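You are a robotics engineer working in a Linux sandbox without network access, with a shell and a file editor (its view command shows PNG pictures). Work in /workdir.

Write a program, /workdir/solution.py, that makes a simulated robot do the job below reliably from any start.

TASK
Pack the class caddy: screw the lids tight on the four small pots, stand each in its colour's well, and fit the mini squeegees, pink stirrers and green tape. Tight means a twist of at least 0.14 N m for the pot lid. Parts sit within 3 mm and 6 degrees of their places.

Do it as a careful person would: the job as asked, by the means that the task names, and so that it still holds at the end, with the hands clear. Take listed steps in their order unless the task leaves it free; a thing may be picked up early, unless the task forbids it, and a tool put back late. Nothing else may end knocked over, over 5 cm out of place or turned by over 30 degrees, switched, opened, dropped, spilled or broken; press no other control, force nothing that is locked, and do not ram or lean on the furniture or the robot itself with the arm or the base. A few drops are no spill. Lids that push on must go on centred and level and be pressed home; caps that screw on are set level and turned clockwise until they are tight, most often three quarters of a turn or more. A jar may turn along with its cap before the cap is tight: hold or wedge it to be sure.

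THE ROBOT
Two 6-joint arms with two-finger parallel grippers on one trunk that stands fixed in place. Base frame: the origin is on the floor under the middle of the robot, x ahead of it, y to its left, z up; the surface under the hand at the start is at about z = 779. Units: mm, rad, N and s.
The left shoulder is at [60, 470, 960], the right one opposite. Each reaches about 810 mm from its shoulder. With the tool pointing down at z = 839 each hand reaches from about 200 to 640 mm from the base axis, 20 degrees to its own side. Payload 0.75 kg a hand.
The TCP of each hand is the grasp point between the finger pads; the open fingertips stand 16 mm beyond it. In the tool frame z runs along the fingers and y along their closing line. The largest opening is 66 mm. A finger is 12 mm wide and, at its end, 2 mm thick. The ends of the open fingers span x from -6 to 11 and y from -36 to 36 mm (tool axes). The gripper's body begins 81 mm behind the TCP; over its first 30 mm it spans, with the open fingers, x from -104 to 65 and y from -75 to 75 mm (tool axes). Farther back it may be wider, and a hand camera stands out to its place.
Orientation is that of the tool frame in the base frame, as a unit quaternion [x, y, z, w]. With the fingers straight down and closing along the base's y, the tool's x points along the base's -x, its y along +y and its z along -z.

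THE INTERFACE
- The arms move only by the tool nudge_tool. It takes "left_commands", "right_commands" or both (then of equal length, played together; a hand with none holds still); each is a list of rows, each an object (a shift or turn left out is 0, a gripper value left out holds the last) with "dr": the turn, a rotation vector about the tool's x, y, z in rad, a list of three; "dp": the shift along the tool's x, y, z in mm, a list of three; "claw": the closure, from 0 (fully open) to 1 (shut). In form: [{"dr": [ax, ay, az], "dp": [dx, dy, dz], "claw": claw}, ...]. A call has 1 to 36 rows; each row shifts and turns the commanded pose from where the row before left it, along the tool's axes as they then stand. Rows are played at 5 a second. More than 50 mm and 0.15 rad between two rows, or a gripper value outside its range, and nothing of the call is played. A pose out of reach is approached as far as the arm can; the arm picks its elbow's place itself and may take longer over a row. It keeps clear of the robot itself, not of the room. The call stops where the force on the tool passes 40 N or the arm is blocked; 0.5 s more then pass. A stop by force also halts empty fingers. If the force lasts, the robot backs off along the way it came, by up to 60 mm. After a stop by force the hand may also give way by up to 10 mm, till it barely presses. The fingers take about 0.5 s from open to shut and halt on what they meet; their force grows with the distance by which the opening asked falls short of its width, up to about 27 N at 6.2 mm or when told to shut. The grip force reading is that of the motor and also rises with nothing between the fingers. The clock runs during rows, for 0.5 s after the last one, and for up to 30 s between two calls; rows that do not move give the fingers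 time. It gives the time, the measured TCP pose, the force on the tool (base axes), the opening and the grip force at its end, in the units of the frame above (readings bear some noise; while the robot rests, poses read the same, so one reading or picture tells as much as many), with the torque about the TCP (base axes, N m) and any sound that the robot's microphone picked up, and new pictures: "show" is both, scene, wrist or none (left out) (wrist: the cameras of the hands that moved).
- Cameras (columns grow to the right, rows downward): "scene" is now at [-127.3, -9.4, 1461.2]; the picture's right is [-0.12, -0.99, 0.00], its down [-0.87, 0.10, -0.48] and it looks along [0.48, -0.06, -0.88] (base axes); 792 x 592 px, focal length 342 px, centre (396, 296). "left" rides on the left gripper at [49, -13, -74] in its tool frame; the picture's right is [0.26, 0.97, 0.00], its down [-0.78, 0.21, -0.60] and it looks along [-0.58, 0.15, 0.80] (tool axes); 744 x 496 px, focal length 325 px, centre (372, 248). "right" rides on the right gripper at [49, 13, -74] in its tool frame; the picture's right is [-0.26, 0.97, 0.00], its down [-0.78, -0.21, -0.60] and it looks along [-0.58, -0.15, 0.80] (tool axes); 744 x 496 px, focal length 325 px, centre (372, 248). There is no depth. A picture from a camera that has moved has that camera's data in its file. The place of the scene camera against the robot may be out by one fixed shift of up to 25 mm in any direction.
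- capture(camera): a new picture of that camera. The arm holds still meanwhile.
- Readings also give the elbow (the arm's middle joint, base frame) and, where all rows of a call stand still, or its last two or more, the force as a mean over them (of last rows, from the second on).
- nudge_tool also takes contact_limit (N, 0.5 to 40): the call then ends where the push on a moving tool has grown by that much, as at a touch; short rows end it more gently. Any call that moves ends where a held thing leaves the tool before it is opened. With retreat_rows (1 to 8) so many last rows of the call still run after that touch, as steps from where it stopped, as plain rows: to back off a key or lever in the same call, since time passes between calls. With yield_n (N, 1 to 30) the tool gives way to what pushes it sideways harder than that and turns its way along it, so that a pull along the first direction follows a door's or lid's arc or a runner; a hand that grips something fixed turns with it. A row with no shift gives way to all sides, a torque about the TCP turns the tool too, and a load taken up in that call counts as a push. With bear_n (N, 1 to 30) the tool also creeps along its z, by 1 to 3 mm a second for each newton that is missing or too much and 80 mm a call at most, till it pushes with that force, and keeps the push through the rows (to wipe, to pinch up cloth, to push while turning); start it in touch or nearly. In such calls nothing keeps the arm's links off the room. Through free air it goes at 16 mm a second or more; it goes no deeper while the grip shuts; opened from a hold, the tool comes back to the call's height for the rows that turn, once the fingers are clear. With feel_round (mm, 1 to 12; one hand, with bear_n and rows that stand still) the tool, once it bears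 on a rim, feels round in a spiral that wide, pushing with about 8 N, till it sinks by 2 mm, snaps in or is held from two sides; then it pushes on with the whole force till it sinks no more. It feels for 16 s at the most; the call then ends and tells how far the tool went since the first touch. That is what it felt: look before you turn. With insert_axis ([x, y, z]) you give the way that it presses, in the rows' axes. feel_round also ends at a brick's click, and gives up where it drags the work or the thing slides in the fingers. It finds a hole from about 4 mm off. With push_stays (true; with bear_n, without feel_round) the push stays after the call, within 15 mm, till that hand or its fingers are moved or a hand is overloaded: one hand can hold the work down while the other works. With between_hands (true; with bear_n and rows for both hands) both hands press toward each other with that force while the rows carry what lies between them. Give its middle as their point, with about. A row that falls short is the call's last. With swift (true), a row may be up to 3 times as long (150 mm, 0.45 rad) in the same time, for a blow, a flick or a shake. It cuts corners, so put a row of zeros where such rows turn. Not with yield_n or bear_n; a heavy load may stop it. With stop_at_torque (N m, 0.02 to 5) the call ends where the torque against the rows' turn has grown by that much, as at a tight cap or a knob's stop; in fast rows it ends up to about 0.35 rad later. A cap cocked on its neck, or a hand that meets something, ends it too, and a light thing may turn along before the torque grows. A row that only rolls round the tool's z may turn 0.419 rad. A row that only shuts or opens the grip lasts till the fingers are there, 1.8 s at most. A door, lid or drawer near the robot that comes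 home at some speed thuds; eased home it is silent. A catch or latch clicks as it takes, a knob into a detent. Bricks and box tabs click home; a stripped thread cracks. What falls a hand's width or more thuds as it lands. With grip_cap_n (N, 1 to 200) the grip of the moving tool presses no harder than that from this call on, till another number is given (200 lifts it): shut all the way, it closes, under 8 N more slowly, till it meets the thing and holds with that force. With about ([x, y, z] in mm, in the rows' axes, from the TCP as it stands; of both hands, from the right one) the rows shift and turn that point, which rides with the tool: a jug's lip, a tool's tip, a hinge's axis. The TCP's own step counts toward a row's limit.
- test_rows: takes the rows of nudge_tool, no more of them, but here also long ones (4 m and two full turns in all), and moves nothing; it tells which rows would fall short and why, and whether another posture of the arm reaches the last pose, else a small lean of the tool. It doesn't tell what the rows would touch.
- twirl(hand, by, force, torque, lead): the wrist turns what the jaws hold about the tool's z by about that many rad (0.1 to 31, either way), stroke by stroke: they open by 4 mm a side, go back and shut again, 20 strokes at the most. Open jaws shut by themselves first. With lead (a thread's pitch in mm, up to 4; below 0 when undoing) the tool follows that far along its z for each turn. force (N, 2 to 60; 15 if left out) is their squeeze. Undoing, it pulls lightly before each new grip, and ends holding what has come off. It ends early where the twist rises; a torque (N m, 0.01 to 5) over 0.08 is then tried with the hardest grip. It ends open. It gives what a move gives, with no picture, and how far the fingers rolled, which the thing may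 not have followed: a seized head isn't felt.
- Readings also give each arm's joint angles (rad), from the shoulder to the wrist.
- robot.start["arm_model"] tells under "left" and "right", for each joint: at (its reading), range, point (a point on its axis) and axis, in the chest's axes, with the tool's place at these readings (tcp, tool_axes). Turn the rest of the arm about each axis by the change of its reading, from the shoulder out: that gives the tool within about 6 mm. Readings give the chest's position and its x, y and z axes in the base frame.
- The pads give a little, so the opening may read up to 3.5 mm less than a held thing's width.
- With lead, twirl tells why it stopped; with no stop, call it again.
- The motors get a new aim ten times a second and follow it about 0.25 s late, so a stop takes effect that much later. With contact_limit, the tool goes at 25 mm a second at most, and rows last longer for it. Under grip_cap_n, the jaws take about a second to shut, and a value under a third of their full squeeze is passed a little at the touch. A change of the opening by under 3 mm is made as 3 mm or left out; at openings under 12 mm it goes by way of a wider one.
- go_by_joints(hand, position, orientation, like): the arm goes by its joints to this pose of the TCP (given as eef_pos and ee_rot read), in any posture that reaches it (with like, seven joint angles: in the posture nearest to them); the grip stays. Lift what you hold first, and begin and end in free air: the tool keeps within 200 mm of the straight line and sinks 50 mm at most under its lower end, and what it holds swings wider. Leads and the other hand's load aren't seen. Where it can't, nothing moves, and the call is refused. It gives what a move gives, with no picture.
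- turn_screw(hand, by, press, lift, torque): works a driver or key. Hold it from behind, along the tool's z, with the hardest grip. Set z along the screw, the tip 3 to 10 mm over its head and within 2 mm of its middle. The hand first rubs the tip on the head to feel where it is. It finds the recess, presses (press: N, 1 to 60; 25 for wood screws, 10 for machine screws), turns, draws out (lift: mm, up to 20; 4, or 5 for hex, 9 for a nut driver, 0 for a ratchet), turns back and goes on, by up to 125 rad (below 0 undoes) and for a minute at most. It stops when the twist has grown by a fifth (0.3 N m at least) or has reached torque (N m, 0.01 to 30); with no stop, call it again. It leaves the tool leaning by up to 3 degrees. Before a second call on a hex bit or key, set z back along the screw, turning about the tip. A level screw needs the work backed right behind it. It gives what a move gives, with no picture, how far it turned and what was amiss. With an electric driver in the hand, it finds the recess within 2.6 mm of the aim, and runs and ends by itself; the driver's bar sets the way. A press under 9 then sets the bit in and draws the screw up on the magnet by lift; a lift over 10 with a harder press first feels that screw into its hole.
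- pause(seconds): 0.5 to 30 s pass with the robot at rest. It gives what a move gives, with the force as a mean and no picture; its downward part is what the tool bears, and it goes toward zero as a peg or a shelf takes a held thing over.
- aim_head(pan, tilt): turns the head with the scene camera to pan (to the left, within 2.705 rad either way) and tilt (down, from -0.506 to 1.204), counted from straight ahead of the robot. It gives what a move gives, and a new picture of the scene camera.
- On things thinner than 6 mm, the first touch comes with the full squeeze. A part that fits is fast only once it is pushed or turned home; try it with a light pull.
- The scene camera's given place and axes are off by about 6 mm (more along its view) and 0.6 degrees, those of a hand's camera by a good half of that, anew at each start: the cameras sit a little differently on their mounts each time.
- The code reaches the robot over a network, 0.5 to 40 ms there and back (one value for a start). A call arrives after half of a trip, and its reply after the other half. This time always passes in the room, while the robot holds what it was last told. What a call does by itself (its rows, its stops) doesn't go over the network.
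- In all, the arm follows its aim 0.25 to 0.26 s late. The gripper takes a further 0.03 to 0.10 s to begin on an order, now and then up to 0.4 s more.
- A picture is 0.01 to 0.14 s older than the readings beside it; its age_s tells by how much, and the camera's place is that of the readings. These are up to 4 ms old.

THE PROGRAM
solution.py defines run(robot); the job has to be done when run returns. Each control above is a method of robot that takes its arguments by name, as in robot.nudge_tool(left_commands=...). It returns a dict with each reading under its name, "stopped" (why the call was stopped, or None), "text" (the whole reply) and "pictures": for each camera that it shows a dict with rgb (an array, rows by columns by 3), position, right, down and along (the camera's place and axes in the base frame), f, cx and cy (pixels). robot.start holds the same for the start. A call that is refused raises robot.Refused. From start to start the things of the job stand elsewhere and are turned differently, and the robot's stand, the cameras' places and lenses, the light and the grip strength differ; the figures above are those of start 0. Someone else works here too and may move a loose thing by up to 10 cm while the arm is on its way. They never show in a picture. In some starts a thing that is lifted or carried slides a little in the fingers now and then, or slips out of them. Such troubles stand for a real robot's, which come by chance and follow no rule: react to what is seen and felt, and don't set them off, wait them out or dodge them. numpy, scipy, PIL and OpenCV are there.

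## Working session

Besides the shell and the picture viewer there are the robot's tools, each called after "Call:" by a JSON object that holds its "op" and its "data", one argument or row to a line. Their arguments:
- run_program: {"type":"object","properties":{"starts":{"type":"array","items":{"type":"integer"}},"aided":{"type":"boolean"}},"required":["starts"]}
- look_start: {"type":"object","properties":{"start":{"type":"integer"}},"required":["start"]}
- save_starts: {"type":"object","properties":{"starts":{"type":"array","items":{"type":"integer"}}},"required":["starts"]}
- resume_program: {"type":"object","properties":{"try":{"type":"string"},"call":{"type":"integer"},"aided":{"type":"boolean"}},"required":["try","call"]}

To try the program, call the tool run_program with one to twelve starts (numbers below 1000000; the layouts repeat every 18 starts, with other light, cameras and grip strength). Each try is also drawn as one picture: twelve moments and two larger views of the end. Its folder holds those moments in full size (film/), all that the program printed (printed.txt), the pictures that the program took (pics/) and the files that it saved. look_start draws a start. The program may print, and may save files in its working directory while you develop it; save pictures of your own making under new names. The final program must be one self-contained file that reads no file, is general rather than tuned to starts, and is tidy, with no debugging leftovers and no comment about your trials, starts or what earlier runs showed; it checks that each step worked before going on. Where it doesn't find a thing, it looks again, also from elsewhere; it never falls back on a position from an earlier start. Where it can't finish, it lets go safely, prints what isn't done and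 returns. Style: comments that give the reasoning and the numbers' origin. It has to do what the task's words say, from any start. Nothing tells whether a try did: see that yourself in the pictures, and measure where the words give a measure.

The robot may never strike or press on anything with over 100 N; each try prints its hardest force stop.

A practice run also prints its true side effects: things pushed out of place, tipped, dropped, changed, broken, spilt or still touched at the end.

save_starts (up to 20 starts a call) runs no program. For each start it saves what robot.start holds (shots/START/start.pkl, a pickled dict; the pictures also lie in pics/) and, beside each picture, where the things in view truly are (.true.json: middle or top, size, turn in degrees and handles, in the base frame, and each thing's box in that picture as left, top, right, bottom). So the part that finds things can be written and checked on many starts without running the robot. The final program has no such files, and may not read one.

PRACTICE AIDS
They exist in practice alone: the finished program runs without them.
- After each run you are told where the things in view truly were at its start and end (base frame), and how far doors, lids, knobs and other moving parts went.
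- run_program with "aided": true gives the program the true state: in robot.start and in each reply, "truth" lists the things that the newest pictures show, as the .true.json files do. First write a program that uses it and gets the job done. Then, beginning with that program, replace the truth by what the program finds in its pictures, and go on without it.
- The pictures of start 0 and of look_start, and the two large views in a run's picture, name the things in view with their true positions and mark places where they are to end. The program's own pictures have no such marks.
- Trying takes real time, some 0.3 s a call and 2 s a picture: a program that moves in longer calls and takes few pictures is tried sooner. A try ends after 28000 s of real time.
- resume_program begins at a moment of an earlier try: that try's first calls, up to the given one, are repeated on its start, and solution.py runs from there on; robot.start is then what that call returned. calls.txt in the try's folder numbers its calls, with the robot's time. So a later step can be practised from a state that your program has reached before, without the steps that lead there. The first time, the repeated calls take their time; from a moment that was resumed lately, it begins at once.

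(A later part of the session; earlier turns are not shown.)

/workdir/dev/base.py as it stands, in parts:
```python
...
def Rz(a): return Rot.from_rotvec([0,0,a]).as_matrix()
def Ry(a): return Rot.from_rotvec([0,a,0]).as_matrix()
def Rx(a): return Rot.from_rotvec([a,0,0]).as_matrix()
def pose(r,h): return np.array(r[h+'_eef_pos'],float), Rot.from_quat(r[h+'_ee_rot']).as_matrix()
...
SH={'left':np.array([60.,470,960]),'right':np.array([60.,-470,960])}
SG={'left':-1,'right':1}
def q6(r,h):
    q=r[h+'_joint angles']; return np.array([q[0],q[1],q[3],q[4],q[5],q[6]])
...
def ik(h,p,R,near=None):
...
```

```bash
cd /workdir && cut -c1-150 runs/004_start0/printed.txt | head -42; cat > /tmp/m.py <<'E'
import pickle,numpy as np,cv2
log=pickle.load(open('/workdir/runs/004_start0/log.pkl','rb'))
ims=[(i,r['pictures'][r['hand']]['rgb']) for i,r in enumerate(log) if r['tag']=='view']
T=[]
for i,im in ims:
    t=cv2.resize(im,(248,165),interpolation=cv2.INTER_AREA)[...,::-1].copy(); cv2.putText(t,str(i),(5,160),0,0.5,(0,255,0),1); T.append(t)
cv2.imwrite('/tmp/ov.png',np.vstack([np.hstack(T[i*6:i*6+6]) for i in range(10)]))
E
python3 /tmp/m.py
```

```text
<class 'list'> [{'name': 'class caddy', 'centre': [438.0, 44.0, 800.0], 'size': [250.0, 125.0, 42.0], 'yaw': -97.0, 'tilt': 0, 'foot_top_z': [779.0, 8
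 left t 2.6 cmd [ 330.  400. 1050.] err [ 0.6 -2.4 -3.1] dq [ 1.  7.  2.  9. -6.  3.] F [8.8, -4.2, 3.7] None
 right t 5.1 cmd [ 330. -400. 1050.] err [ 3.8  1.6 -2.2] dq [-4. 16. -6.  9. -6. -2.] F [9.5, 4.0, 2.0] None
view left t 8.9 cmd [376.54  30.6  912.65] err [-1.94  2.4   1.85] dq [  0. -11.   9.   6.   4.  -8.] F [-6.4, 11.2, -1.1] None
view left t 10.4 cmd [440.48  53.01 884.55] err [2.22 0.89 2.75] dq [ -3.  -0. -10.  -2.   8.   1.] F [-14.8, 15.8, -2.6] None
view left t 12.2 cmd [409.49  22.81 990.42] err [  0.21  -3.31 -10.22] dq [  3.  29. -20.   3.  13.  -1.] F [12.6, -17.5, 2.6] None
view left t 15.8 cmd [345.51  13.09 966.85] err [ 1.29 -2.49 -5.85] dq [ -1.  17. -12.  -0.  -1.  -6.] F [6.0, -12.3, -0.8] None
view left t 19.7 cmd [428.3   27.46 958.22] err [-2.1   0.64  1.28] dq [ 1. -8. 10.  2. -2.  0.] F [-9.7, 11.1, -3.0] None
view left t 22.3 cmd [427.68  50.97 975.49] err [-1.08  1.63  1.91] dq [ -1. -12.  15.   4.  -5.  -1.] F [-6.1, 7.2, -2.1] None
view left t 26.6 cmd [418.51 175.51 916.16] err [-1.11 -1.71 -4.66] dq [  0.  12.  -2.  19.   6. -26.] F [10.9, -6.1, -2.2] None
view left t 28.8 cmd [315.08  58.85 926.83] err [-0.08  1.85  1.37] dq [ -3. -11.  13.   1.  -7.  -5.] F [-7.0, 10.4, -0.9] None
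view left t 33.8 cmd [489.7  123.34 905.22] err [-1.9   0.86  1.38] dq [  1. -10.  11.   3.  -5.  -0.] F [-9.9, 5.4, 0.4] None
view left t 37.4 cmd [412.52  15.78 932.04] err [-0.12  1.02  1.96] dq [-1. -7.  5. -3.  1. -5.] F [-10.5, 15.4, -3.5] None
view left t 39.3 cmd [370.47  84.91 954.52] err [ 0.13 -2.41 -9.52] dq [ 5. 20. -3. -3. -8. -1.] F [8.5, -11.7, -1.2] None
view left t 41.5 cmd [407.16  41.55 986.09] err [-3.06  2.95  1.01] dq [  3. -15.  23.  -4.  -3.   5.] F [-10.1, 12.5, -3.7] None
view left t 45.0 cmd [380.53  49.88 908.3 ] err [ 0.37  0.02 -7.5 ] dq [ 1. 17. -5. -2.  0.  1.] F [8.9, -11.5, -1.7] None
view left t 49.0 cmd [353.87 238.47 911.17] err [-0.47 -2.67 -1.17] dq [ 7.  5.  1. 14. -7. -4.] F [4.5, -3.9, -4.4] None
view left t 52.4 cmd [499.26 157.16 971.17] err [-2.46  1.74  1.93] dq [ -2. -13.  16.   9.  -4.   1.] F [-10.6, 5.4, -3.3] None
view left t 56.1 cmd [341.59 191.85 939.74] err [-0.09 -0.25 -1.14] dq [-2.  5. -2.  6.  7. -6.] F [8.8, -5.5, -2.2] None
view left t 57.9 cmd [405.06 154.1  970.29] err [-2.06  1.6   0.51] dq [ -1. -10.  14.   5.  -4.   7.] F [-9.4, 8.2, -2.9] None
view left t 60.9 cmd [365.15  56.56 887.59] err [-1.55  1.24  1.91] dq [  2. -10.  10.  -3.  -1.   5.] F [-7.2, 11.7, -1.1] None
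view left t 63.2 cmd [432.76  33.04 962.15] err [-2.46  1.26  0.15] dq [  3. -11.  19.  -5.  -7.   6.] F [-12.3, 13.1, -4.4] None
view left t 66.4 cmd [373.13 108.63 934.27] err [-0.63  0.07 -4.87] dq [ 2. 10.  1. -7. -2.  9.] F [9.4, -9.2, -1.8] None
view left t 70.2 cmd [401.37  50.15 992.26] err [-1.77  0.65  2.14] dq [  4. -11.  11.  -5.  -4.   5.] F [-11.8, 15.1, -5.6] None
view left t 71.9 cmd [456.87  58.54 896.45] err [-1.37  1.36  1.15] dq [ 1. -5.  4. -4.  6. 12.] F [-13.9, 15.3, -2.4] None
view left t 74.7 cmd [470.91 128.44 890.67] err [-0.91 -0.54 -9.17] dq [  1.  23. -12.  -2.   9.   4.] F [14.0, -11.3, -2.6] None
view left t 76.3 cmd [436.38 120.46 913.15] err [-1.38 -1.26 -8.85] dq [ 3. 21. -7. -3.  4.  5.] F [12.4, -8.1, -2.5] None
view left t 79.2 cmd [386.16  52.61 942.65] err [-1.06  2.09  1.65] dq [ -3. -13.  18.   4.  -6.   1.] F [-9.2, 12.5, -1.7] None
view left t 82.4 cmd [320.32 133.28 946.08] err [-1.52 -2.68 -3.28] dq [ 8.  9.  2. 15. -9. -8.] F [6.6, -6.7, -4.2] None
view left t 85.3 cmd [385.43  32.09 935.55] err [-0.03  0.21  1.65] dq [-2. -1. -2.  2.  4.  7.] F [-10.3, 13.0, -1.5] None
view left t 87.3 cmd [330.82  69.32 968.61] err [-0.22 -1.22 -5.61] dq [ 4. 15. -6. -2.  6.  7.] F [5.4, -11.7, -0.4] None
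view left t 89.5 cmd [437.93  26.45 897.46] err [-1.43 -0.45  3.24] dq [ 3. -8.  4. -1.  1.  7.] F [-13.8, 15.8, -1.9] None
view left t 91.6 cmd [396.    11.64 973.78] err [  0.5   -0.14 -10.88] dq [-0. 20.  1. -1. -4. -0.] F [8.9, -15.3, 1.0] None
 left t 93.3 cmd [ 316.     91.64 1013.78] err [ 0.9  -1.74 -2.88] dq [ 1. 10. -4. -1. -2.  1.] F [5.8, -10.1, -0.4] None
 left t 96.2 cmd [ 330.  400. 1050.] err [-2.3  0.6 -6. ] dq [-10.  -0.  20.  12.  -9.  -5.] F [0.4, -0.5, -6.3] None
view right t 100.2 cmd [380.74   5.68 896.3 ] err [-0.34 -0.78 -0.5 ] dq [-0.  3. -5.  1. 10. -3.] F [-10.7, -16.9, -3.1] None
view right t 102.4 cmd [468.28 -79.5  983.87] err [  3.82  -0.8  -11.27] dq [ -5.  30. -19.  -4.  10.   2.] F [14.9, 11.2, 0.9] None
view right t 104.9 cmd [433.61 -58.73 905.58] err [ 0.99 -1.87 -9.28] dq [-5. 20. -9. -1. 16. -2.] F [11.8, 11.2, -3.6] None
view right t 107.1 cmd [398.8  -69.32 953.1 ] err [ -0.9   -2.08 -14.9 ] dq [-3. 27.  4.  3.  6.  0.] F [-0.5, -0.2, -6.7] None
view right t 110.7 cmd [391.22  12.06 993.38] err [-1.22 -1.86 -0.38] dq [ -1.  -5.   7.   7.   1. -14.] F [-7.7, -12.9, -3.9] None
view right t 112.4 cmd [384.98 -16.98 908.6 ] err [-0.58  0.78 -9.8 ] dq [  3.  23. -10.  -1.  10.   5.] F [6.8, 15.0, -3.7] None
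view right t 114.0 cmd [409.15  49.93 931.82] err [-1.55 -1.03 -0.52] dq [ 2. -6. 13. -0. -1.  0.] F [-13.5, -21.1, -4.2] None
```

View /tmp/ov.png

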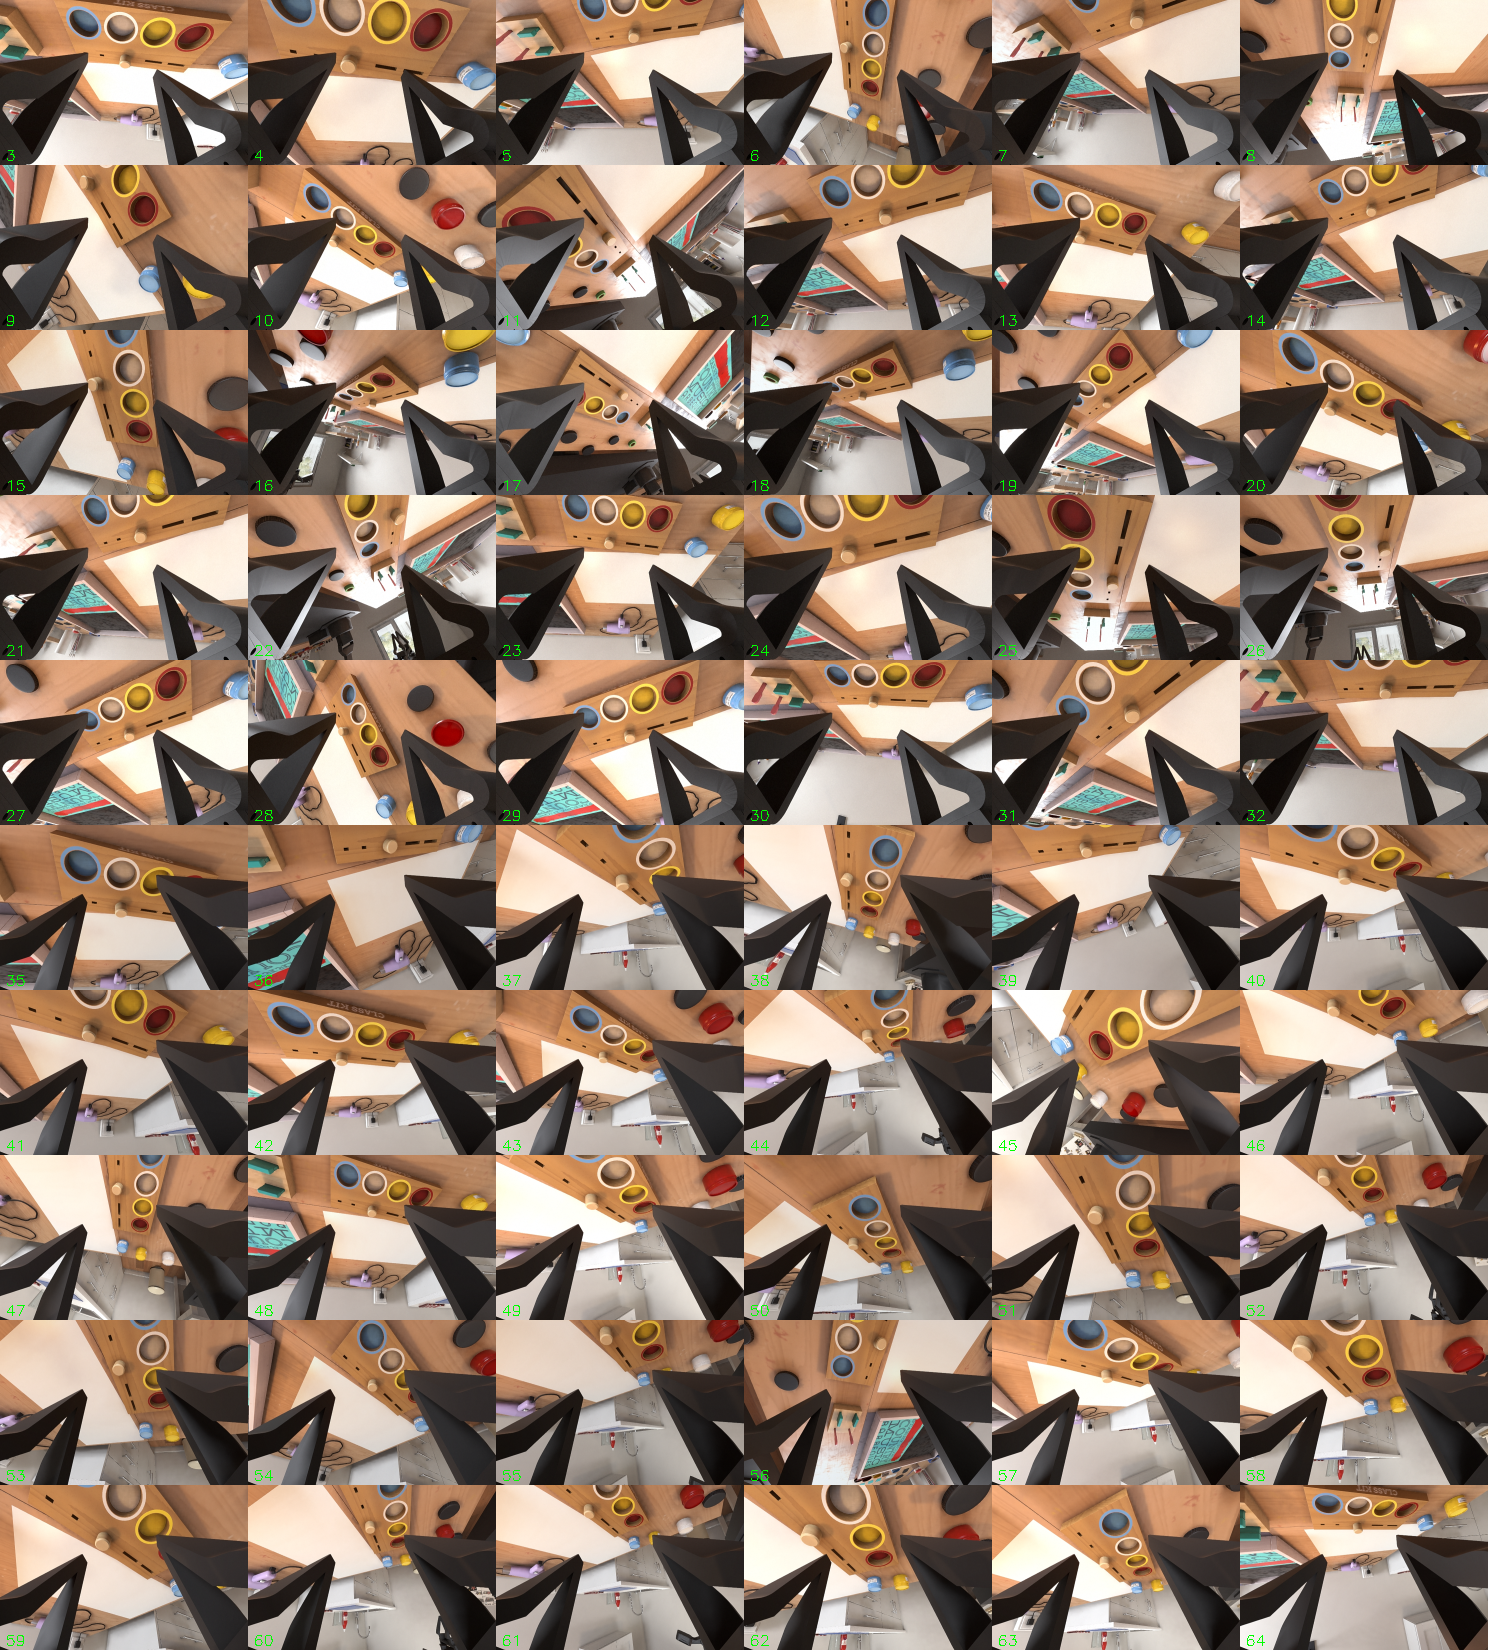

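```bash
cd /workdir && cat > /tmp/r.py <<'E'
exec(open('/workdir/dev/base.py').read())
import cv2
log=pickle.load(open('/workdir/runs/004_start0/log.pkl','rb'))
out=[]
for i in (4,13,27,24,41,57):
    r=log[i]; pic=r['pictures'][r['hand']]
    Rc=np.array([pic['right'],pic['down'],pic['along']])
    u,v=np.meshgrid(np.arange(-160,160,0.5),np.arange(100,-100,-0.5))
    a=np.radians(-97)
    P=np.stack([438+u*np.cos(a)-v*np.sin(a),44+u*np.sin(a)+v*np.cos(a),0*u+803],-1)
    X=(P-pic['position'])@Rc.T
    m=(X[...,:2]/X[...,2:]*pic['f']+[pic['cx'],pic['cy']]).astype(np.float32)
    out.append(cv2.remap(pic['rgb'],m[...,0],m[...,1],cv2.INTER_LINEAR))
cv2.imwrite('/tmp/ov.png',np.vstack([np.hstack(out[i*2:i*2+2]) for i in range(3)])[...,::-1])
E
python3 /tmp/r.py
```

```text
(no output)
```

View /tmp/ov.png

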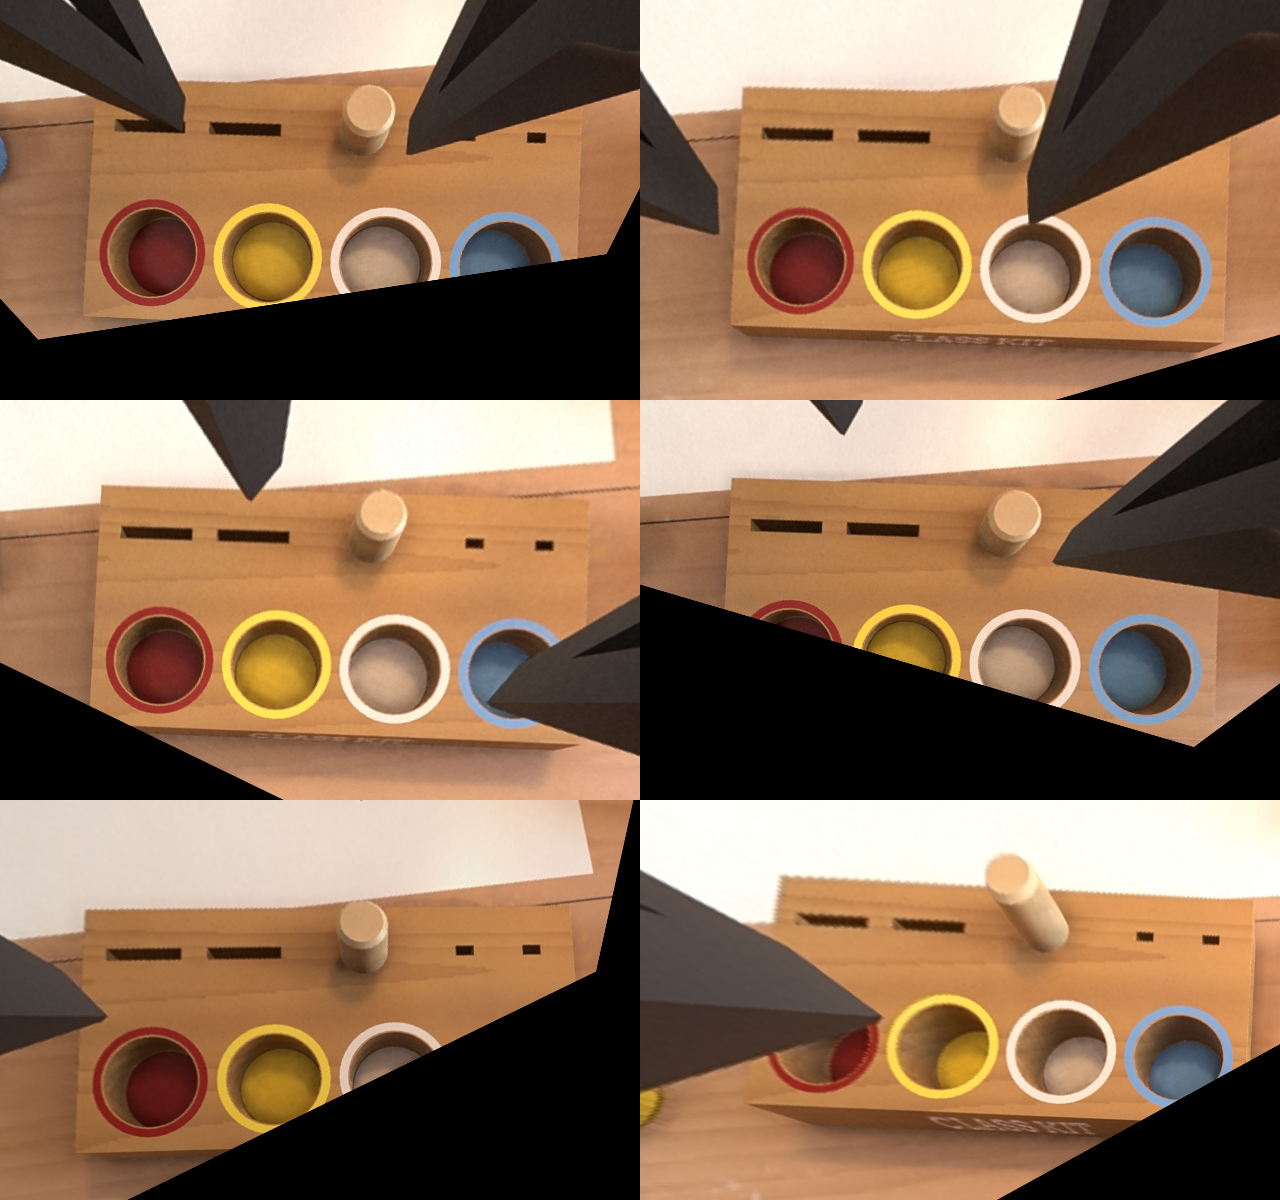

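```bash
cd /workdir && cat > dev/cal.py <<'E'
exec(open('/workdir/dev/base.py').read())
import cv2
from scipy.ndimage import map_coordinates
from scipy.optimize import least_squares
G0=dict(wu0=-90,wu1=-30,wu2=30,wu3=90,wv=-30,ro=28,s0=-97,s1=-48,sv=37,sl=37,sw=6,t0=68,t1=103,tl=9.5,tw=5.5,L=250,W=125)
def rect(cu,cv,l,w,step,marg=1.):
    P=[];N=[]
    for (ax,half,oh) in ((0,l/2,w/2),(1,w/2,l/2)):
        t=np.linspace(-half+marg,half-marg,step[ax])
        for sg in(-1,1):
            p=np.zeros((len(t),3));p[:,ax]=t;p[:,1-ax]=sg*oh;p+= [cu,cv,0];n=np.zeros_like(p);n[:,1-ax]=sg
            P.append(p);N.append(n)
    return np.vstack(P),np.vstack(N)
def model(g):
    P=[];N=[];K=[]
    a=np.linspace(0,2*np.pi,48,endpoint=False);n=np.stack([np.cos(a),np.sin(a),0*a],1)
    for i in range(4):
        P.append(n*g['ro']+[g['wu%d'%i],g['wv'],0]);N.append(n);K+=[i]*48
    for k in('s0','s1'):
        p,n=rect(g[k],g['sv'],g['sl'],g['sw'],(12,3),1.5);P.append(p);N.append(n);K+=[4]*len(p)
    for k in('t0','t1'):
        p,n=rect(g[k],g['sv'],g['tl'],g['tw'],(4,3),1.5);P.append(p);N.append(n);K+=[4]*len(p)
    p,n=rect(0,0,g['L'],g['W'],(40,20),4);P.append(p);N.append(n);K+=[5]*len(p)
    return np.vstack(P),np.vstack(N),np.array(K)
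def camof(pic): return np.array(pic['position'],float),Rot.from_matrix(np.array([pic['right'],pic['down'],pic['along']]).T).as_matrix()
def proj(P,c,Rc,f,cx,cy):
    X=(P-c)@Rc; return X[...,:2]/np.maximum(X[...,2:],1e-3)*f+[cx,cy]
def samp(img,xy):
    xy=xy.astype(np.float32); sh=xy.shape[:-1]
    xy=xy.reshape(-1,sh[-1],2)
    return cv2.remap(img,xy[...,0],xy[...,1],cv2.INTER_LINEAR,borderMode=cv2.BORDER_REPLICATE).reshape(sh+img.shape[2:])
def feats(rgb):
    x=np.log(cv2.GaussianBlur(rgb.astype(np.float32),(0,0),0.6)+12)
    return x
# log-colour step from the wood to each feature
DIR=np.array([[-0.15,-0.9,-0.3],[0.3,0.55,0.1],[0.3,0.6,1.1],[-0.3,0.3,1.1],[-1,-1,-0.8],[0,0,0]]);DIR[:5]/=np.linalg.norm(DIR[:5],axis=1)[:,None]
def fmask(rgb):
    m=(rgb.max(2)<85).astype(np.uint8); m=cv2.morphologyEx(m,cv2.MORPH_OPEN,np.ones((9,9)))
    m[:140]=0
    n,l,st,_=cv2.connectedComponentsWithStats(m); m=np.isin(l,[i for i in range(1,n) if st[i,4]>5000]).astype(np.uint8)
    return cv2.dilate(m,np.ones((13,13)))
def pert(c,Rc,x): return c+x[:3],Rot.from_rotvec(x[3:]).as_matrix()@Rc
def measure(F,M,Pw,Nw,K,c,Rc,I,rng):
    uv=proj(Pw,c,Rc,*I); T=np.cross(Nw,[0,0,1]); t=proj(Pw+0.1*T,c,Rc,*I)-uv; t/=np.linalg.norm(t,axis=1)[:,None]+1e-9
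    n=np.stack([t[:,1],-t[:,0]],1); n*=np.sign(((proj(Pw+0.1*Nw,c,Rc,*I)-uv)*n).sum(1))[:,None]
    s=np.arange(-rng-1,rng+1.01,0.5); pr=samp(F,uv[:,None]+s[None,:,None]*n[:,None])
    g=pr[:,:-2]-pr[:,2:]
    sc=np.where((K==5)[:,None],np.linalg.norm(g,axis=2),(g*DIR[K][:,None]).sum(2))
    j=np.argmax(sc[:,1:-1],1)+1;i=np.arange(len(j)); a,b,cc=sc[i,j-1],sc[i,j],sc[i,j+1]
    off=s[1:-1][j]+0.5*np.clip(0.5*(a-cc)/np.minimum(a-2*b+cc,-1e-6),-1,1)
    e=uv+off[:,None]*n
    good=(b>0.05)&(b>=a)&(b>=cc)&(e[:,0]>3)&(e[:,0]<740)&(e[:,1]>3)&(e[:,1]<492)&(((Pw-c)@Rc)[:,2]>10)
    good&=samp(M,e[:,None])[:,0]==0
    return good,e,n
def coarse(F,M,Pw,Nw,K,c,Rc,I):
    k=K<5;Pw=Pw[k];Nw=Nw[k];K=K[k]
    Fb=cv2.GaussianBlur(F,(0,0),1.5);best=(-1e9,)
    for roll in np.radians([-4,-2,0,2,4]):
      for dz in (-8,0,8):
        Rr=Rc@Rz(roll)
        R0=Rr
        for ax in np.radians(np.arange(-7,7.1,0.5)):
            Rs=R0@Rx(ax)@np.array([Ry(a) for a in np.radians(np.arange(-7,7.1,0.5))])
            cc=c+[0,0,dz]
            ui=proj((Pw-2.2*Nw)[None],cc,Rs,*I);uo=proj((Pw+2.2*Nw)[None],cc,Rs,*I)
            v=(ui[...,0]>0)&(ui[...,0]<743)&(ui[...,1]>0)&(ui[...,1]<495)&(samp(M,ui)==0)
            sc=(np.clip(((samp(Fb,ui)-samp(Fb,uo))*DIR[K]).sum(-1),-0.4,0.4)*v).sum(1)
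            j=np.argmax(sc)
            if sc[j]>best[0]: best=(sc[j],cc,Rs[j])
    return best[1:]
def refine(F,M,Pw,Nw,K,c,Rc,I,rngs=(8,6,4,3,2,2)):
    for rg in rngs:
        good,e,n=measure(F,M,Pw,Nw,K,c,Rc,I,rg)
        if rg>3: good&=K<5
        f=lambda x:np.r_[((proj(Pw[good],*pert(c,Rc,x),*I)-e[good])*n[good]).sum(1),x[:3]/10,x[3:]/0.1]
        s=least_squares(f,np.zeros(6),loss='cauchy',f_scale=rg/5,x_scale=[1,1,1,.01,.01,.01]);c,Rc=pert(c,Rc,s.x)
    return c,Rc,good,e,n,s.fun[:-6]
E
cat > /tmp/c.py <<'E'
exec(open('/workdir/dev/cal.py').read())
log=pickle.load(open('/workdir/runs/004_start0/log.pkl','rb'))
Rw=Rz(np.radians(-97));ow=np.array([438,44,803.])
V=[]
for i,r in enumerate(log):
    if r['tag']!='view':continue
    pic=r['pictures'][r['hand']];I=(pic['f'],pic['cx'],pic['cy']);F=feats(pic['rgb']);M=fmask(pic['rgb'])
    P,N,K=model(G0);Pw=P@Rw.T+ow;Nw=N@Rw.T
    c,Rc=coarse(F,M,Pw,Nw,K,*camof(pic),I)
    c,Rc,good,e,n,res=refine(F,M,Pw,Nw,K,c,Rc,I)
    c0,R0=camof(pic)
    print(i,good.sum(),(np.abs(res)<1).sum(),np.median(np.abs(res)).round(2),c-c0,np.degrees(Rot.from_matrix(Rc@R0.T).as_rotvec()))
    V.append((i,c,Rc))
pickle.dump(V,open('/tmp/V.pkl','wb'))
E
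time python3 /tmp/c.py
```

```text
3 323 300 0.3 [-7.18 -0.76 -0.27] [ 0.   -1.99  2.36]
4 231 199 0.26 [-9.26 -2.82  1.71] [ 1.66 -3.04  2.78]
5 218 197 0.27 [-13.84   0.86  -2.16] [ 0.1  -3.13  2.59]
6 319 286 0.26 [-7.8  -5.02 -0.71] [ 0.46 -2.1   2.69]
7 115 106 0.17 [-12.3   -0.2    5.15] [ 0.81 -1.43  2.87]
8 201 176 0.22 [-6.5   0.32  7.06] [ 1.04 -1.58  2.64]
9 189 178 0.31 [-9.32 -3.32  1.88] [1.11 0.01 1.52]
10 317 298 0.32 [-6.93 -2.35 -0.48] [ 1.   -1.87  2.63]
11 284 216 0.34 [-0.27  0.65  4.73] [-0.22  0.86  0.73]
12 266 233 0.27 [-10.05  -0.87   1.26] [ 0.88 -2.43  2.78]
13 307 287 0.28 [-7.4  -2.49  1.26] [ 1.58 -2.15  2.65]
14 280 258 0.24 [-11.6    1.33  -0.03] [ 0.45 -2.55  2.57]
15 290 268 0.27 [-7.42 -3.99  0.34] [ 0.71 -1.14  2.21]
16 344 315 0.29 [-6.72  3.02  1.56] [0.05 0.93 1.39]
17 336 284 0.33 [ 0.87 -1.36  9.13] [0.92 0.69 1.35]
18 296 282 0.23 [-7.43  2.45  0.14] [ 0.03 -0.07  1.73]
19 278 248 0.29 [-8.92  0.91  3.8 ] [ 1.15 -1.7   2.55]
20 264 247 0.32 [-5.85 -1.72  0.76] [ 0.91 -1.75  2.35]
21 220 206 0.22 [-12.52  -1.31   3.09] [ 1.42 -2.17  2.95]
22 192 172 0.26 [-2.25  3.32  1.97] [-0.31  1.09  1.07]
23 331 307 0.27 [-13.17  -2.43  -0.49] [ 1.03 -3.23  2.94]
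24 221 200 0.31 [-9.16  0.8   2.19] [ 0.57 -2.88  2.43]
25 271 219 0.33 [-1.02  2.33  5.82] [ 1.1  -0.09  2.09]
26 235 193 0.39 [-2.    3.74  3.77] [0.89 0.94 1.6 ]
27 319 281 0.32 [-9.41 -0.87  1.47] [ 1.33 -2.67  2.8 ]
28 332 326 0.33 [-8.8  -1.49  0.58] [1.04 0.77 1.14]
29 312 276 0.23 [-9.87 -1.59  1.03] [ 1.47 -2.92  2.9 ]
30 345 330 0.32 [-7.4  -0.16 -1.58] [-0.75 -1.53  2.1 ]
31 201 186 0.32 [-8.54  0.02  4.81] [ 1.43 -2.23  2.95]
32 196 177 0.21 [-11.14   0.67  -2.97] [-0.43 -2.53  2.22]
35 230 220 0.26 [-7.38 12.52 -8.68] [-2.44 -5.63 -0.76]
36 137 121 0.28 [-20.26  21.98  -1.44] [-6.12 -6.39 -1.61]
37 228 214 0.25 [-12.81  14.17  -2.17] [-3.14 -3.83  0.87]
38 356 296 0.38 [-14.46  12.78  -0.57] [-3.11 -4.91  0.11]
39 159 142 0.22 [-12.7   15.23  -7.61] [-1.54 -6.45 -0.22]
40 283 258 0.33 [-10.54  16.61  -3.79] [-1.32 -4.67  1.61]
41 245 224 0.26 [-10.93  14.38  -7.76] [-1.96 -6.29 -1.65]
42 328 310 0.31 [-6.96 14.59 -6.37] [-1.28 -5.69 -0.08]
43 332 318 0.31 [-8.81 15.14 -6.88] [-1.7  -5.46  0.46]
44 290 272 0.24 [-16.59  11.81  -0.4 ] [-3.94 -2.22  1.3 ]
45 193 158 0.42 [-16.71  13.24  -1.82] [-2.16 -5.07  0.8 ]
46 175 162 0.26 [-13.3   16.63  -0.35] [-2.02 -4.81  0.03]
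47 293 264 0.27 [-21.1   14.65  -0.78] [-3.03 -6.67 -1.95]
48 306 281 0.27 [-10.03  13.06  -9.93] [-1.79 -6.5  -1.63]
49 293 279 0.3 [-13.84  15.2   -3.16] [-2.47 -3.97  1.28]
50 354 312 0.34 [-11.65  12.3   -2.85] [-3.31 -4.23  0.49]
51 263 232 0.33 [-17.31  14.    -3.19] [-3.57 -6.57 -2.29]
52 220 203 0.29 [-15.95  13.69  -2.69] [-3.19 -4.37  0.1 ]
53 245 223 0.23 [-21.87  14.27  -2.88] [-3.4  -6.78 -3.33]
54 260 238 0.27 [-18.18  16.16  -8.61] [-3.37 -7.28 -1.84]
55 200 183 0.29 [-14.36  13.11  -0.79] [-3.44 -3.98  0.3 ]
56 171 164 0.26 [-10.42   6.39  -4.62] [-1.58 -6.97 -1.7 ]
57 312 291 0.33 [-11.32  17.14  -3.14] [-1.3  -4.23  2.01]
58 210 191 0.29 [-13.88  13.8   -4.84] [-2.89 -5.13 -0.3 ]
59 207 185 0.22 [-12.84  14.56  -7.34] [-2.71 -6.42 -2.02]
60 290 267 0.27 [-15.22  12.11   2.21] [-4.85 -3.5  -0.37]
61 240 224 0.28 [-15.55  14.83  -2.88] [-2.57 -4.59  0.34]
62 241 217 0.33 [-12.81  13.1   -4.81] [-2.81 -5.02 -0.05]
63 355 314 0.34 [-12.32  12.65  -2.86] [-3.36 -4.1   0.44]
64 365 342 0.35 [-7.8  17.58 -2.  ] [ 0.2  -5.    2.38]
real	0m19.969s
user	0m20.061s
sys	0m0.100s
```

```bash
cd /workdir && cat > /tmp/ba.py <<'E'
exec(open('/workdir/dev/cal.py').read())
from scipy.sparse import lil_matrix
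log=pickle.load(open('/workdir/runs/004_start0/log.pkl','rb'))
Rw=Rz(np.radians(-97));ow=np.array([438,44,803.])
V=pickle.load(open('/tmp/V.pkl','rb'))
keys=[k for k in G0 if k not in('L',)]
g=dict(G0);intr=np.array([325.3,371.5,247.5,0.,325.3,371.5,247.5,0.])
FM=[(feats(log[i]['pictures'][log[i]['hand']]['rgb']),fmask(log[i]['pictures'][log[i]['hand']]['rgb'])) for i,_,_ in V]
def pr(P,c,Rc,I):
    X=(P-c)@Rc;x=X[:,:2]/X[:,2:];x=x*(1+I[3]*(x**2).sum(1))[:,None];return x*I[0]+I[1:3]
for it in range(3):
    P,N,K=model(g);obs=[]
    for (i,c,Rc),(F,M) in zip(V,FM):
        o=0 if log[i]['hand']=='left' else 4
        obs.append(measure(F,M,P@Rw.T+ow,N@Rw.T,K,c,Rc,intr[o:o+3],3 if it==0 else 2)+(o,))
    ng=len(keys)+8
    def f(x):
        gg=dict(g);gg.update({k:g[k]+x[j] for j,k in enumerate(keys)});Pw=model(gg)[0]@Rw.T+ow;II=intr+x[ng-8:ng]
        return np.concatenate([((pr(Pw[gd],*pert(c,Rc,x[ng+6*j:ng+6*j+6]),II[o:o+4])-e[gd])*n[gd]).sum(1) for j,((i,c,Rc),(gd,e,n,o)) in enumerate(zip(V,obs))])
    x=np.zeros(ng+6*len(V));ns=[o[0].sum() for o in obs];st=np.r_[0,np.cumsum(ns)]
    for k in range(6):
        r0=f(x);J=np.zeros((len(r0),len(x)))
        for j in range(ng):
            d=np.zeros(len(x));d[j]=1e-4;J[:,j]=(f(x+d)-r0)/1e-4
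        for a in range(6):
            d=np.zeros(len(x));d[ng+a::6]=1e-5;dd=(f(x+d)-r0)/1e-5
            for j in range(len(V)):J[st[j]:st[j+1],ng+6*j+a]=dd[st[j]:st[j+1]]
        w=1/(1+(r0/0.4)**2);x-=np.linalg.solve(J.T@(J*w[:,None])+1e-6*np.eye(len(x)),J.T@(w*r0))
    g.update({k:g[k]+x[j] for j,k in enumerate(keys)});intr=intr+x[ng-8:ng]
    V=[(i,)+pert(c,Rc,x[ng+6*j:ng+6*j+6]) for j,(i,c,Rc) in enumerate(V)]
    print(np.median(np.abs(f(x*0) if False else r0)),{k:round(float(v),2) for k,v in g.items()},np.round(intr,4).tolist())
pickle.dump(V,open('/tmp/V2.pkl','wb'))
E
time python3 /tmp/ba.py
```

```text
0.1722144062309509 {'wu0': -89.96, 'wu1': -29.59, 'wu2': 30.42, 'wu3': 90.21, 'wv': -27.97, 'ro': 27.88, 's0': -94.99, 's1': -44.67, 'sv': 37.96, 'sl': 36.91, 'sw': 5.7, 't0': 68.44, 't1': 103.21, 'tl': 8.61, 'tw': 4.54, 'L': 250.0, 'W': 124.58} [327.1832, 372.4026, 250.88, -0.0035, 322.4309, 372.625, 246.64, -0.0021]
0.165816218845741 {'wu0': -90.06, 'wu1': -29.68, 'wu2': 30.37, 'wu3': 90.21, 'wv': -27.81, 'ro': 27.89, 's0': -95.03, 's1': -44.71, 'sv': 38.13, 'sl': 36.89, 'sw': 5.68, 't0': 68.42, 't1': 103.24, 'tl': 8.54, 'tw': 4.52, 'L': 250.0, 'W': 124.92} [326.411, 371.9134, 250.4031, -0.0033, 322.8557, 372.4022, 247.1707, -0.0006]
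0.16053345155177404 {'wu0': -90.06, 'wu1': -29.67, 'wu2': 30.37, 'wu3': 90.21, 'wv': -27.8, 'ro': 27.89, 's0': -95.02, 's1': -44.7, 'sv': 38.13, 'sl': 36.9, 'sw': 5.69, 't0': 68.43, 't1': 103.23, 'tl': 8.53, 'tw': 4.52, 'L': 250.0, 'W': 124.92} [326.3985, 371.9325, 250.341, -0.0033, 322.9661, 372.3726, 247.0835, -0.0002]
real	0m4.042s
user	0m6.317s
sys	0m0.450s
```

```bash
cd /workdir && cat > /tmp/k.py <<'E'
exec(open('/workdir/dev/cal.py').read())
log=pickle.load(open('/workdir/runs/004_start0/log.pkl','rb'))
V=pickle.load(open('/tmp/V2.pkl','rb'))
for h in SH:
    print(h)
    for i,c,Rc in V:
        r=log[i]
        if r['hand']!=h: continue
        pic=r['pictures'][h];c0,R0=camof(pic);p,R=pose(r,h)
        Rt=Rc@R0.T@R; pt=c+Rc@R0.T@(p-c0)
        q=q6(r,h);qt=ik(h,pt,Rt)
        w=(pt-Rt[:,2]*L3)-(p-R[:,2]*L3); w=Rz(SG[h]*q[0]).T@w
        print(i,'q',q,'dp',pt-p,'dw',w,'dq',None if qt is None else np.degrees(qt-q))
E
python3 /tmp/k.py
```

```text
left
3 q [ 1.04  0.49  1.42 -0.33  0.95  0.87] dp [-1.67  1.52  3.82] dw [-1.87 -7.73  1.76] dq [ 0.92 -0.44  0.54 -2.92  0.6   4.49]
4 q [0.83 0.83 0.84 0.   1.45 0.59] dp [-0.44  1.11  4.94] dw [-0.14 -8.28  4.79] dq [ 0.82 -0.23 -0.45 -2.53  0.9   3.78]
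5 q [ 0.95  0.58  1.02 -0.11  1.26  0.36] dp [-1.93  2.35  3.66] dw [-3.56 -7.78  2.52] dq [ 0.81 -0.81  0.97 -2.5  -0.22  3.86]
6 q [ 1.12  0.46  1.31 -0.34  1.08  2.42] dp [-1.31 -3.34  5.03] dw [ 7.06 -7.93  4.65] dq [ 0.97  1.4  -3.1  -1.49  3.61  3.12]
7 q [ 0.89  0.46  1.33 -0.03  0.86  0.06] dp [-2.36  2.93  2.17] dw [-5.18 -5.43  1.2 ] dq [ 0.71 -1.12  1.51 -2.6  -0.89  4.14]
8 q [ 0.85  0.58  1.01 -0.01  1.34 -0.96] dp [3.29 3.17 5.03] dw [-1.08  1.21  4.79] dq [-0.17 -0.3  -0.46 -0.92  0.42  2.4 ]
9 q [0.53 0.2  1.96 0.73 0.59 0.46] dp [-3.57  0.31  3.27] dw [ 0.35 -4.49  6.55] dq [ 0.66 -0.57 -0.55 -4.07  1.12  6.11]
10 q [ 1.05  0.35  1.56 -0.11  1.03  1.37] dp [-1.37  0.55  4.4 ] dw [ 2.05 -8.85  4.1 ] dq [ 1.19  0.23 -1.13 -2.75  2.1   4.63]
11 q [ 0.62  0.4   1.69  0.35  0.45 -2.1 ] dp [2.14 0.66 3.06] dw [3.61 5.34 3.99] dq [-0.69  0.27 -1.24  1.78  2.07 -0.08]
12 q [ 0.92  0.68  0.99 -0.04  1.27  0.18] dp [-0.72  2.86  3.95] dw [-3.67 -5.86  3.33] dq [ 0.69 -0.98  1.13 -2.27 -0.43  3.67]
13 q [ 0.9   0.48  1.26 -0.02  1.35  0.81] dp [-0.67  0.45  5.53] dw [ 1.67 -9.29  5.22] dq [ 1.08  0.25 -1.29 -2.74  1.91  4.28]
14 q [ 0.9   0.53  1.06 -0.03  1.33  0.11] dp [-0.98  3.02  4.45] dw [-3.76 -6.09  3.93] dq [ 0.68 -0.98  0.84 -2.3  -0.14  3.7 ]
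15 q [ 0.95  0.4   1.63 -0.12  0.65  1.93] dp [-2.47 -1.46  3.73] dw [ 3.5  -7.61  5.07] dq [ 0.94  0.19 -1.33 -2.47  2.64  4.42]
16 q [ 0.43 -0.04  2.32  0.99  0.56 -1.56] dp [-0.52  4.    0.99] dw [-1.11  4.51  0.96] dq [-1.   -0.28  0.18  0.15  1.13  0.97]
17 q [ 0.53  0.35  1.46  0.32  0.91 -2.43] dp [4.84 0.38 3.73] dw [8.29 4.04 5.35] dq [-0.55  1.35 -3.17  0.07  3.23  2.08]
18 q [ 0.7  -0.09  2.23  0.38  0.45 -0.58] dp [-0.91  5.11  1.63] dw [-4.53  2.42  1.45] dq [-0.51 -1.    0.7   0.07  0.12  1.18]
19 q [ 0.69  0.25  1.55  0.12  1.13 -0.52] dp [2.21 4.74 5.12] dw [-1.81  1.07  5.43] dq [-0.17 -0.57 -0.26 -1.3   0.61  2.75]
20 q [ 0.98  0.5   1.45 -0.13  1.02  1.15] dp [-1.34  1.06  4.25] dw [-0.01 -8.56  3.47] dq [ 1.03 -0.26 -0.29 -2.86  1.23  4.46]
21 q [0.83 0.6  1.04 0.12 1.23 0.03] dp [-1.29  3.55  2.87] dw [-4.74 -5.14  3.16] dq [ 0.61 -1.29  1.59 -2.12 -0.85  3.53]
22 q [ 0.78  0.15  1.99  0.49  0.38 -1.81] dp [1.45 3.07 2.52] dw [-0.22  6.01  2.57] dq [-0.97 -0.35 -0.12  2.4   1.34 -1.25]
23 q [ 0.93  0.58  0.95 -0.09  1.49  0.63] dp [-1.61  0.75  5.09] dw [-0.68 -9.75  4.16] dq [ 1.05 -0.05 -0.7  -2.68  1.17  3.75]
24 q [ 0.81  0.8   0.87 -0.01  1.4   0.14] dp [0.23 2.1  4.97] dw [-1.63 -5.67  4.73] dq [ 0.58 -0.65  0.33 -2.08  0.29  3.45]
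25 q [ 0.63  0.58  1.34  0.2   1.04 -1.27] dp [3.67 3.3  3.45] dw [1.59 3.31 3.82] dq [-0.33  0.05 -0.78 -0.55  1.    2.26]
26 q [ 0.59  0.41  1.63  0.57  0.83 -1.78] dp [2.8  3.77 1.79] dw [2.85 5.63 2.32] dq [-0.71  0.32 -0.96 -0.07  1.85  1.78]
27 q [0.91 0.6  1.08 0.   1.41 0.07] dp [0.79 2.91 5.32] dw [-2.07 -4.87  5.17] dq [ 0.59 -0.65  0.14 -2.18  0.3   3.53]
28 q [0.73 0.01 2.17 0.96 0.5  0.42] dp [-4.61  1.47  2.49] dw [-0.88 -3.96  6.18] dq [ 0.77 -0.84 -0.33 -4.97  0.58  7.25]
29 q [0.93 0.73 0.86 0.   1.55 0.19] dp [0.48 2.35 5.09] dw [-1.61 -6.02  4.96] dq [ 0.67 -0.59  0.09 -2.23  0.39  3.42]
30 q [ 1.12  0.17  1.82 -0.57  0.7   0.98] dp [-2.16  1.94  3.18] dw [-3.1  -6.52  0.44] dq [ 0.97 -0.57  0.78 -3.38  0.61  5.16]
31 q [ 0.85  0.8   0.87  0.05  1.34 -0.34] dp [1.12 3.73 4.42] dw [-3.5  -2.24  4.39] dq [ 0.22 -1.09  1.22 -1.66 -0.5   3.26]
32 q [ 1.02  0.48  1.28 -0.29  0.97  0.63] dp [-2.51  2.13  2.9 ] dw [-3.63 -7.4   0.85] dq [ 0.84 -0.82  1.15 -2.76 -0.06  4.32]
right
35 q [0.97 0.77 0.93 0.02 1.32 0.58] dp [ 3.53  9.   -4.81] dw [ 7.72 21.18 -5.65] dq [ 2.18  2.45 -3.44 -5.99  0.6   3.84]
36 q [0.65 0.56 1.09 0.33 1.21 0.46] dp [  0.     7.75 -10.75] dw [ 0.92 23.79 -7.02] dq [ 2.71  0.53  0.52 -6.23 -2.81  3.87]
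37 q [ 0.77  0.46  1.58  0.3   0.58 -0.51] dp [-6.78 13.34 -4.55] dw [ 4.76 24.17 -2.73] dq [ 2.97  1.16 -1.33 -7.76 -0.77  6.24]
38 q [ 0.85  0.37  1.52  0.07  0.88 -1.06] dp [-4.81  9.93 -5.4 ] dw [ 3.04 24.96 -5.56] dq [ 3.15  0.98 -0.59 -7.01 -0.8   5.38]
39 q [ 1.03  0.45  1.26 -0.23  0.91  0.94] dp [ 0.85 13.27  1.56] dw [ 8.33 19.83 -4.18] dq [ 2.36  1.93 -2.27 -6.94  0.15  4.25]
40 q [ 1.01  0.45  1.61 -0.36  0.53  0.57] dp [-4.61 17.87  0.71] dw [ 8.97 21.01 -3.68] dq [ 2.61  1.94 -2.56 -7.11  0.88  4.95]
41 q [ 1.    0.88  0.63 -0.07  1.35  0.41] dp [ 2.5  10.35 -2.  ] dw [ 8.15 21.19 -4.69] dq [ 2.02  4.16 -7.14 -5.65  2.62  2.99]
42 q [ 1.12  0.7   1.06 -0.23  1.09  0.79] dp [ 2.61 13.2   0.18] dw [ 9.93 19.11 -4.9 ] dq [ 2.    2.75 -4.16 -5.8   1.2   3.06]
43 q [ 1.07  0.36  1.55 -0.16  0.88  0.39] dp [ 0.79 13.69 -2.42] dw [ 9.09 20.   -6.08] dq [ 2.55  2.13 -2.09 -6.53 -0.06  4.39]
44 q [ 0.59  0.27  1.88  0.97  0.54 -1.39] dp [-12.85  13.42  -7.44] dw [ 0.69 24.88 -0.72] dq [ 3.59  0.32 -0.28 -6.98 -2.53  5.75]
45 q [ 1.    0.64  1.32 -0.04  0.62 -1.56] dp [-8.01 10.17 -5.39] dw [ 3.11 21.47 -6.58] dq [ 2.41  1.19 -0.85 -6.8  -0.37  4.86]
46 q [ 1.01  0.4   1.45 -0.2   0.71  0.33] dp [-2.94 13.96 -0.13] dw [ 6.45 19.65 -4.68] dq [ 2.42  1.57 -1.56 -6.84 -0.54  4.6 ]
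47 q [ 0.94  0.58  0.91 -0.06  1.4  -0.83] dp [-0.96  8.5  -4.52] dw [ 4.53 23.75 -6.87] dq [ 2.68  1.34 -1.07 -6.01 -0.49  4.24]
48 q [ 1.04  0.62  0.88 -0.1   1.49  0.59] dp [ 4.7   9.06 -3.59] dw [ 7.36 19.5  -6.94] dq [ 2.11  2.06 -2.29 -5.95 -0.35  3.59]
49 q [ 0.88  0.37  1.72  0.28  0.41 -0.41] dp [-8.5  15.31 -3.79] dw [ 5.91 23.25 -3.31] dq [ 3.12  1.35 -1.59 -9.67 -0.7   7.95]
50 q [ 0.82  0.36  1.66  0.2   0.84 -0.54] dp [-3.83 10.08 -5.68] dw [ 4.6  24.7  -4.02] dq [ 3.31  1.21 -1.1  -7.13 -0.71  5.82]
51 q [ 0.89  1.01  0.47  0.05  1.59 -0.54] dp [-1.74  8.05 -6.08] dw [ 3.76 26.17 -6.13] dq [ 2.61  2.61 -4.01 -5.97  1.01  4.15]
52 q [ 0.86  0.34  1.53  0.36  0.71 -0.6 ] dp [-6.54 11.66 -6.42] dw [ 4.4  23.21 -3.86] dq [ 2.96  1.15 -1.   -7.16 -1.28  5.29]
53 q [ 0.9   1.02  0.27 -0.03  1.73 -0.56] dp [-2.52  6.65 -5.65] dw [ 2.42 24.82 -7.24] dq None
54 q [ 0.91  0.67  0.87  0.01  1.52 -0.07] dp [ 0.29  9.42 -6.15] dw [ 5.13 26.34 -7.33] dq [ 2.81  1.65 -1.49 -6.17 -0.62  4.42]
55 q [ 0.77  0.38  1.48  0.39  0.71 -0.62] dp [-6.42 12.24 -6.62] dw [ 3.7  23.69 -3.87] dq [ 2.92  1.1  -0.92 -6.79 -1.36  5.04]
56 q [ 1.    0.64  0.85 -0.14  1.46  2.08] dp [ 5.21  3.53 -1.48] dw [ 2.56 17.39 -6.08] dq [ 1.97  0.84 -0.38 -6.36 -1.    3.65]
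57 q [ 1.01  0.33  1.82 -0.47  0.41  0.69] dp [-5.91 19.06  0.47] dw [ 8.99 20.4  -3.81] dq [ 2.81  1.88 -2.17 -7.97  0.85  6.01]
58 q [ 0.92  0.7   1.09  0.2   0.93 -0.45] dp [-4.3  10.88 -6.33] dw [ 5.05 23.92 -4.81] dq [ 2.59  1.55 -1.86 -6.34 -0.45  4.47]
59 q [ 0.94  0.98  0.51 -0.    1.5   0.05] dp [ 1.01  9.37 -4.42] dw [ 6.65 24.22 -5.7 ] dq [ 2.32  5.01 -8.81 -6.02  3.57  3.52]
60 q [ 0.62  0.34  1.46  0.48  0.99 -0.97] dp [-6.8   9.77 -9.32] dw [ 0.72 26.39 -3.17] dq [ 3.3   0.4  -0.06 -6.59 -1.89  5.1 ]
61 q [ 0.91  0.19  1.71  0.2   0.61 -0.3 ] dp [-5.43 13.49 -4.16] dw [ 5.94 21.8  -4.16] dq [ 3.09  1.45 -1.15 -7.98 -1.11  6.17]
62 q [ 0.93  0.69  1.16  0.17  0.94 -0.44] dp [-4.09 10.62 -5.75] dw [ 5.61 24.38 -4.27] dq [ 2.57  1.6  -2.11 -6.39 -0.02  4.47]
63 q [ 0.8   0.34  1.66  0.24  0.8  -0.56] dp [-4.67 10.64 -5.98] dw [ 4.41 24.69 -3.87] dq [ 3.27  1.15 -0.94 -7.13 -1.07  5.78]
64 q [ 1.29  0.29  1.8  -0.89  0.79  1.52] dp [-1.49 20.66  5.62] dw [10.6  13.7  -4.74] dq [ 1.91  2.22 -2.39 -6.    0.45  3.04]
```

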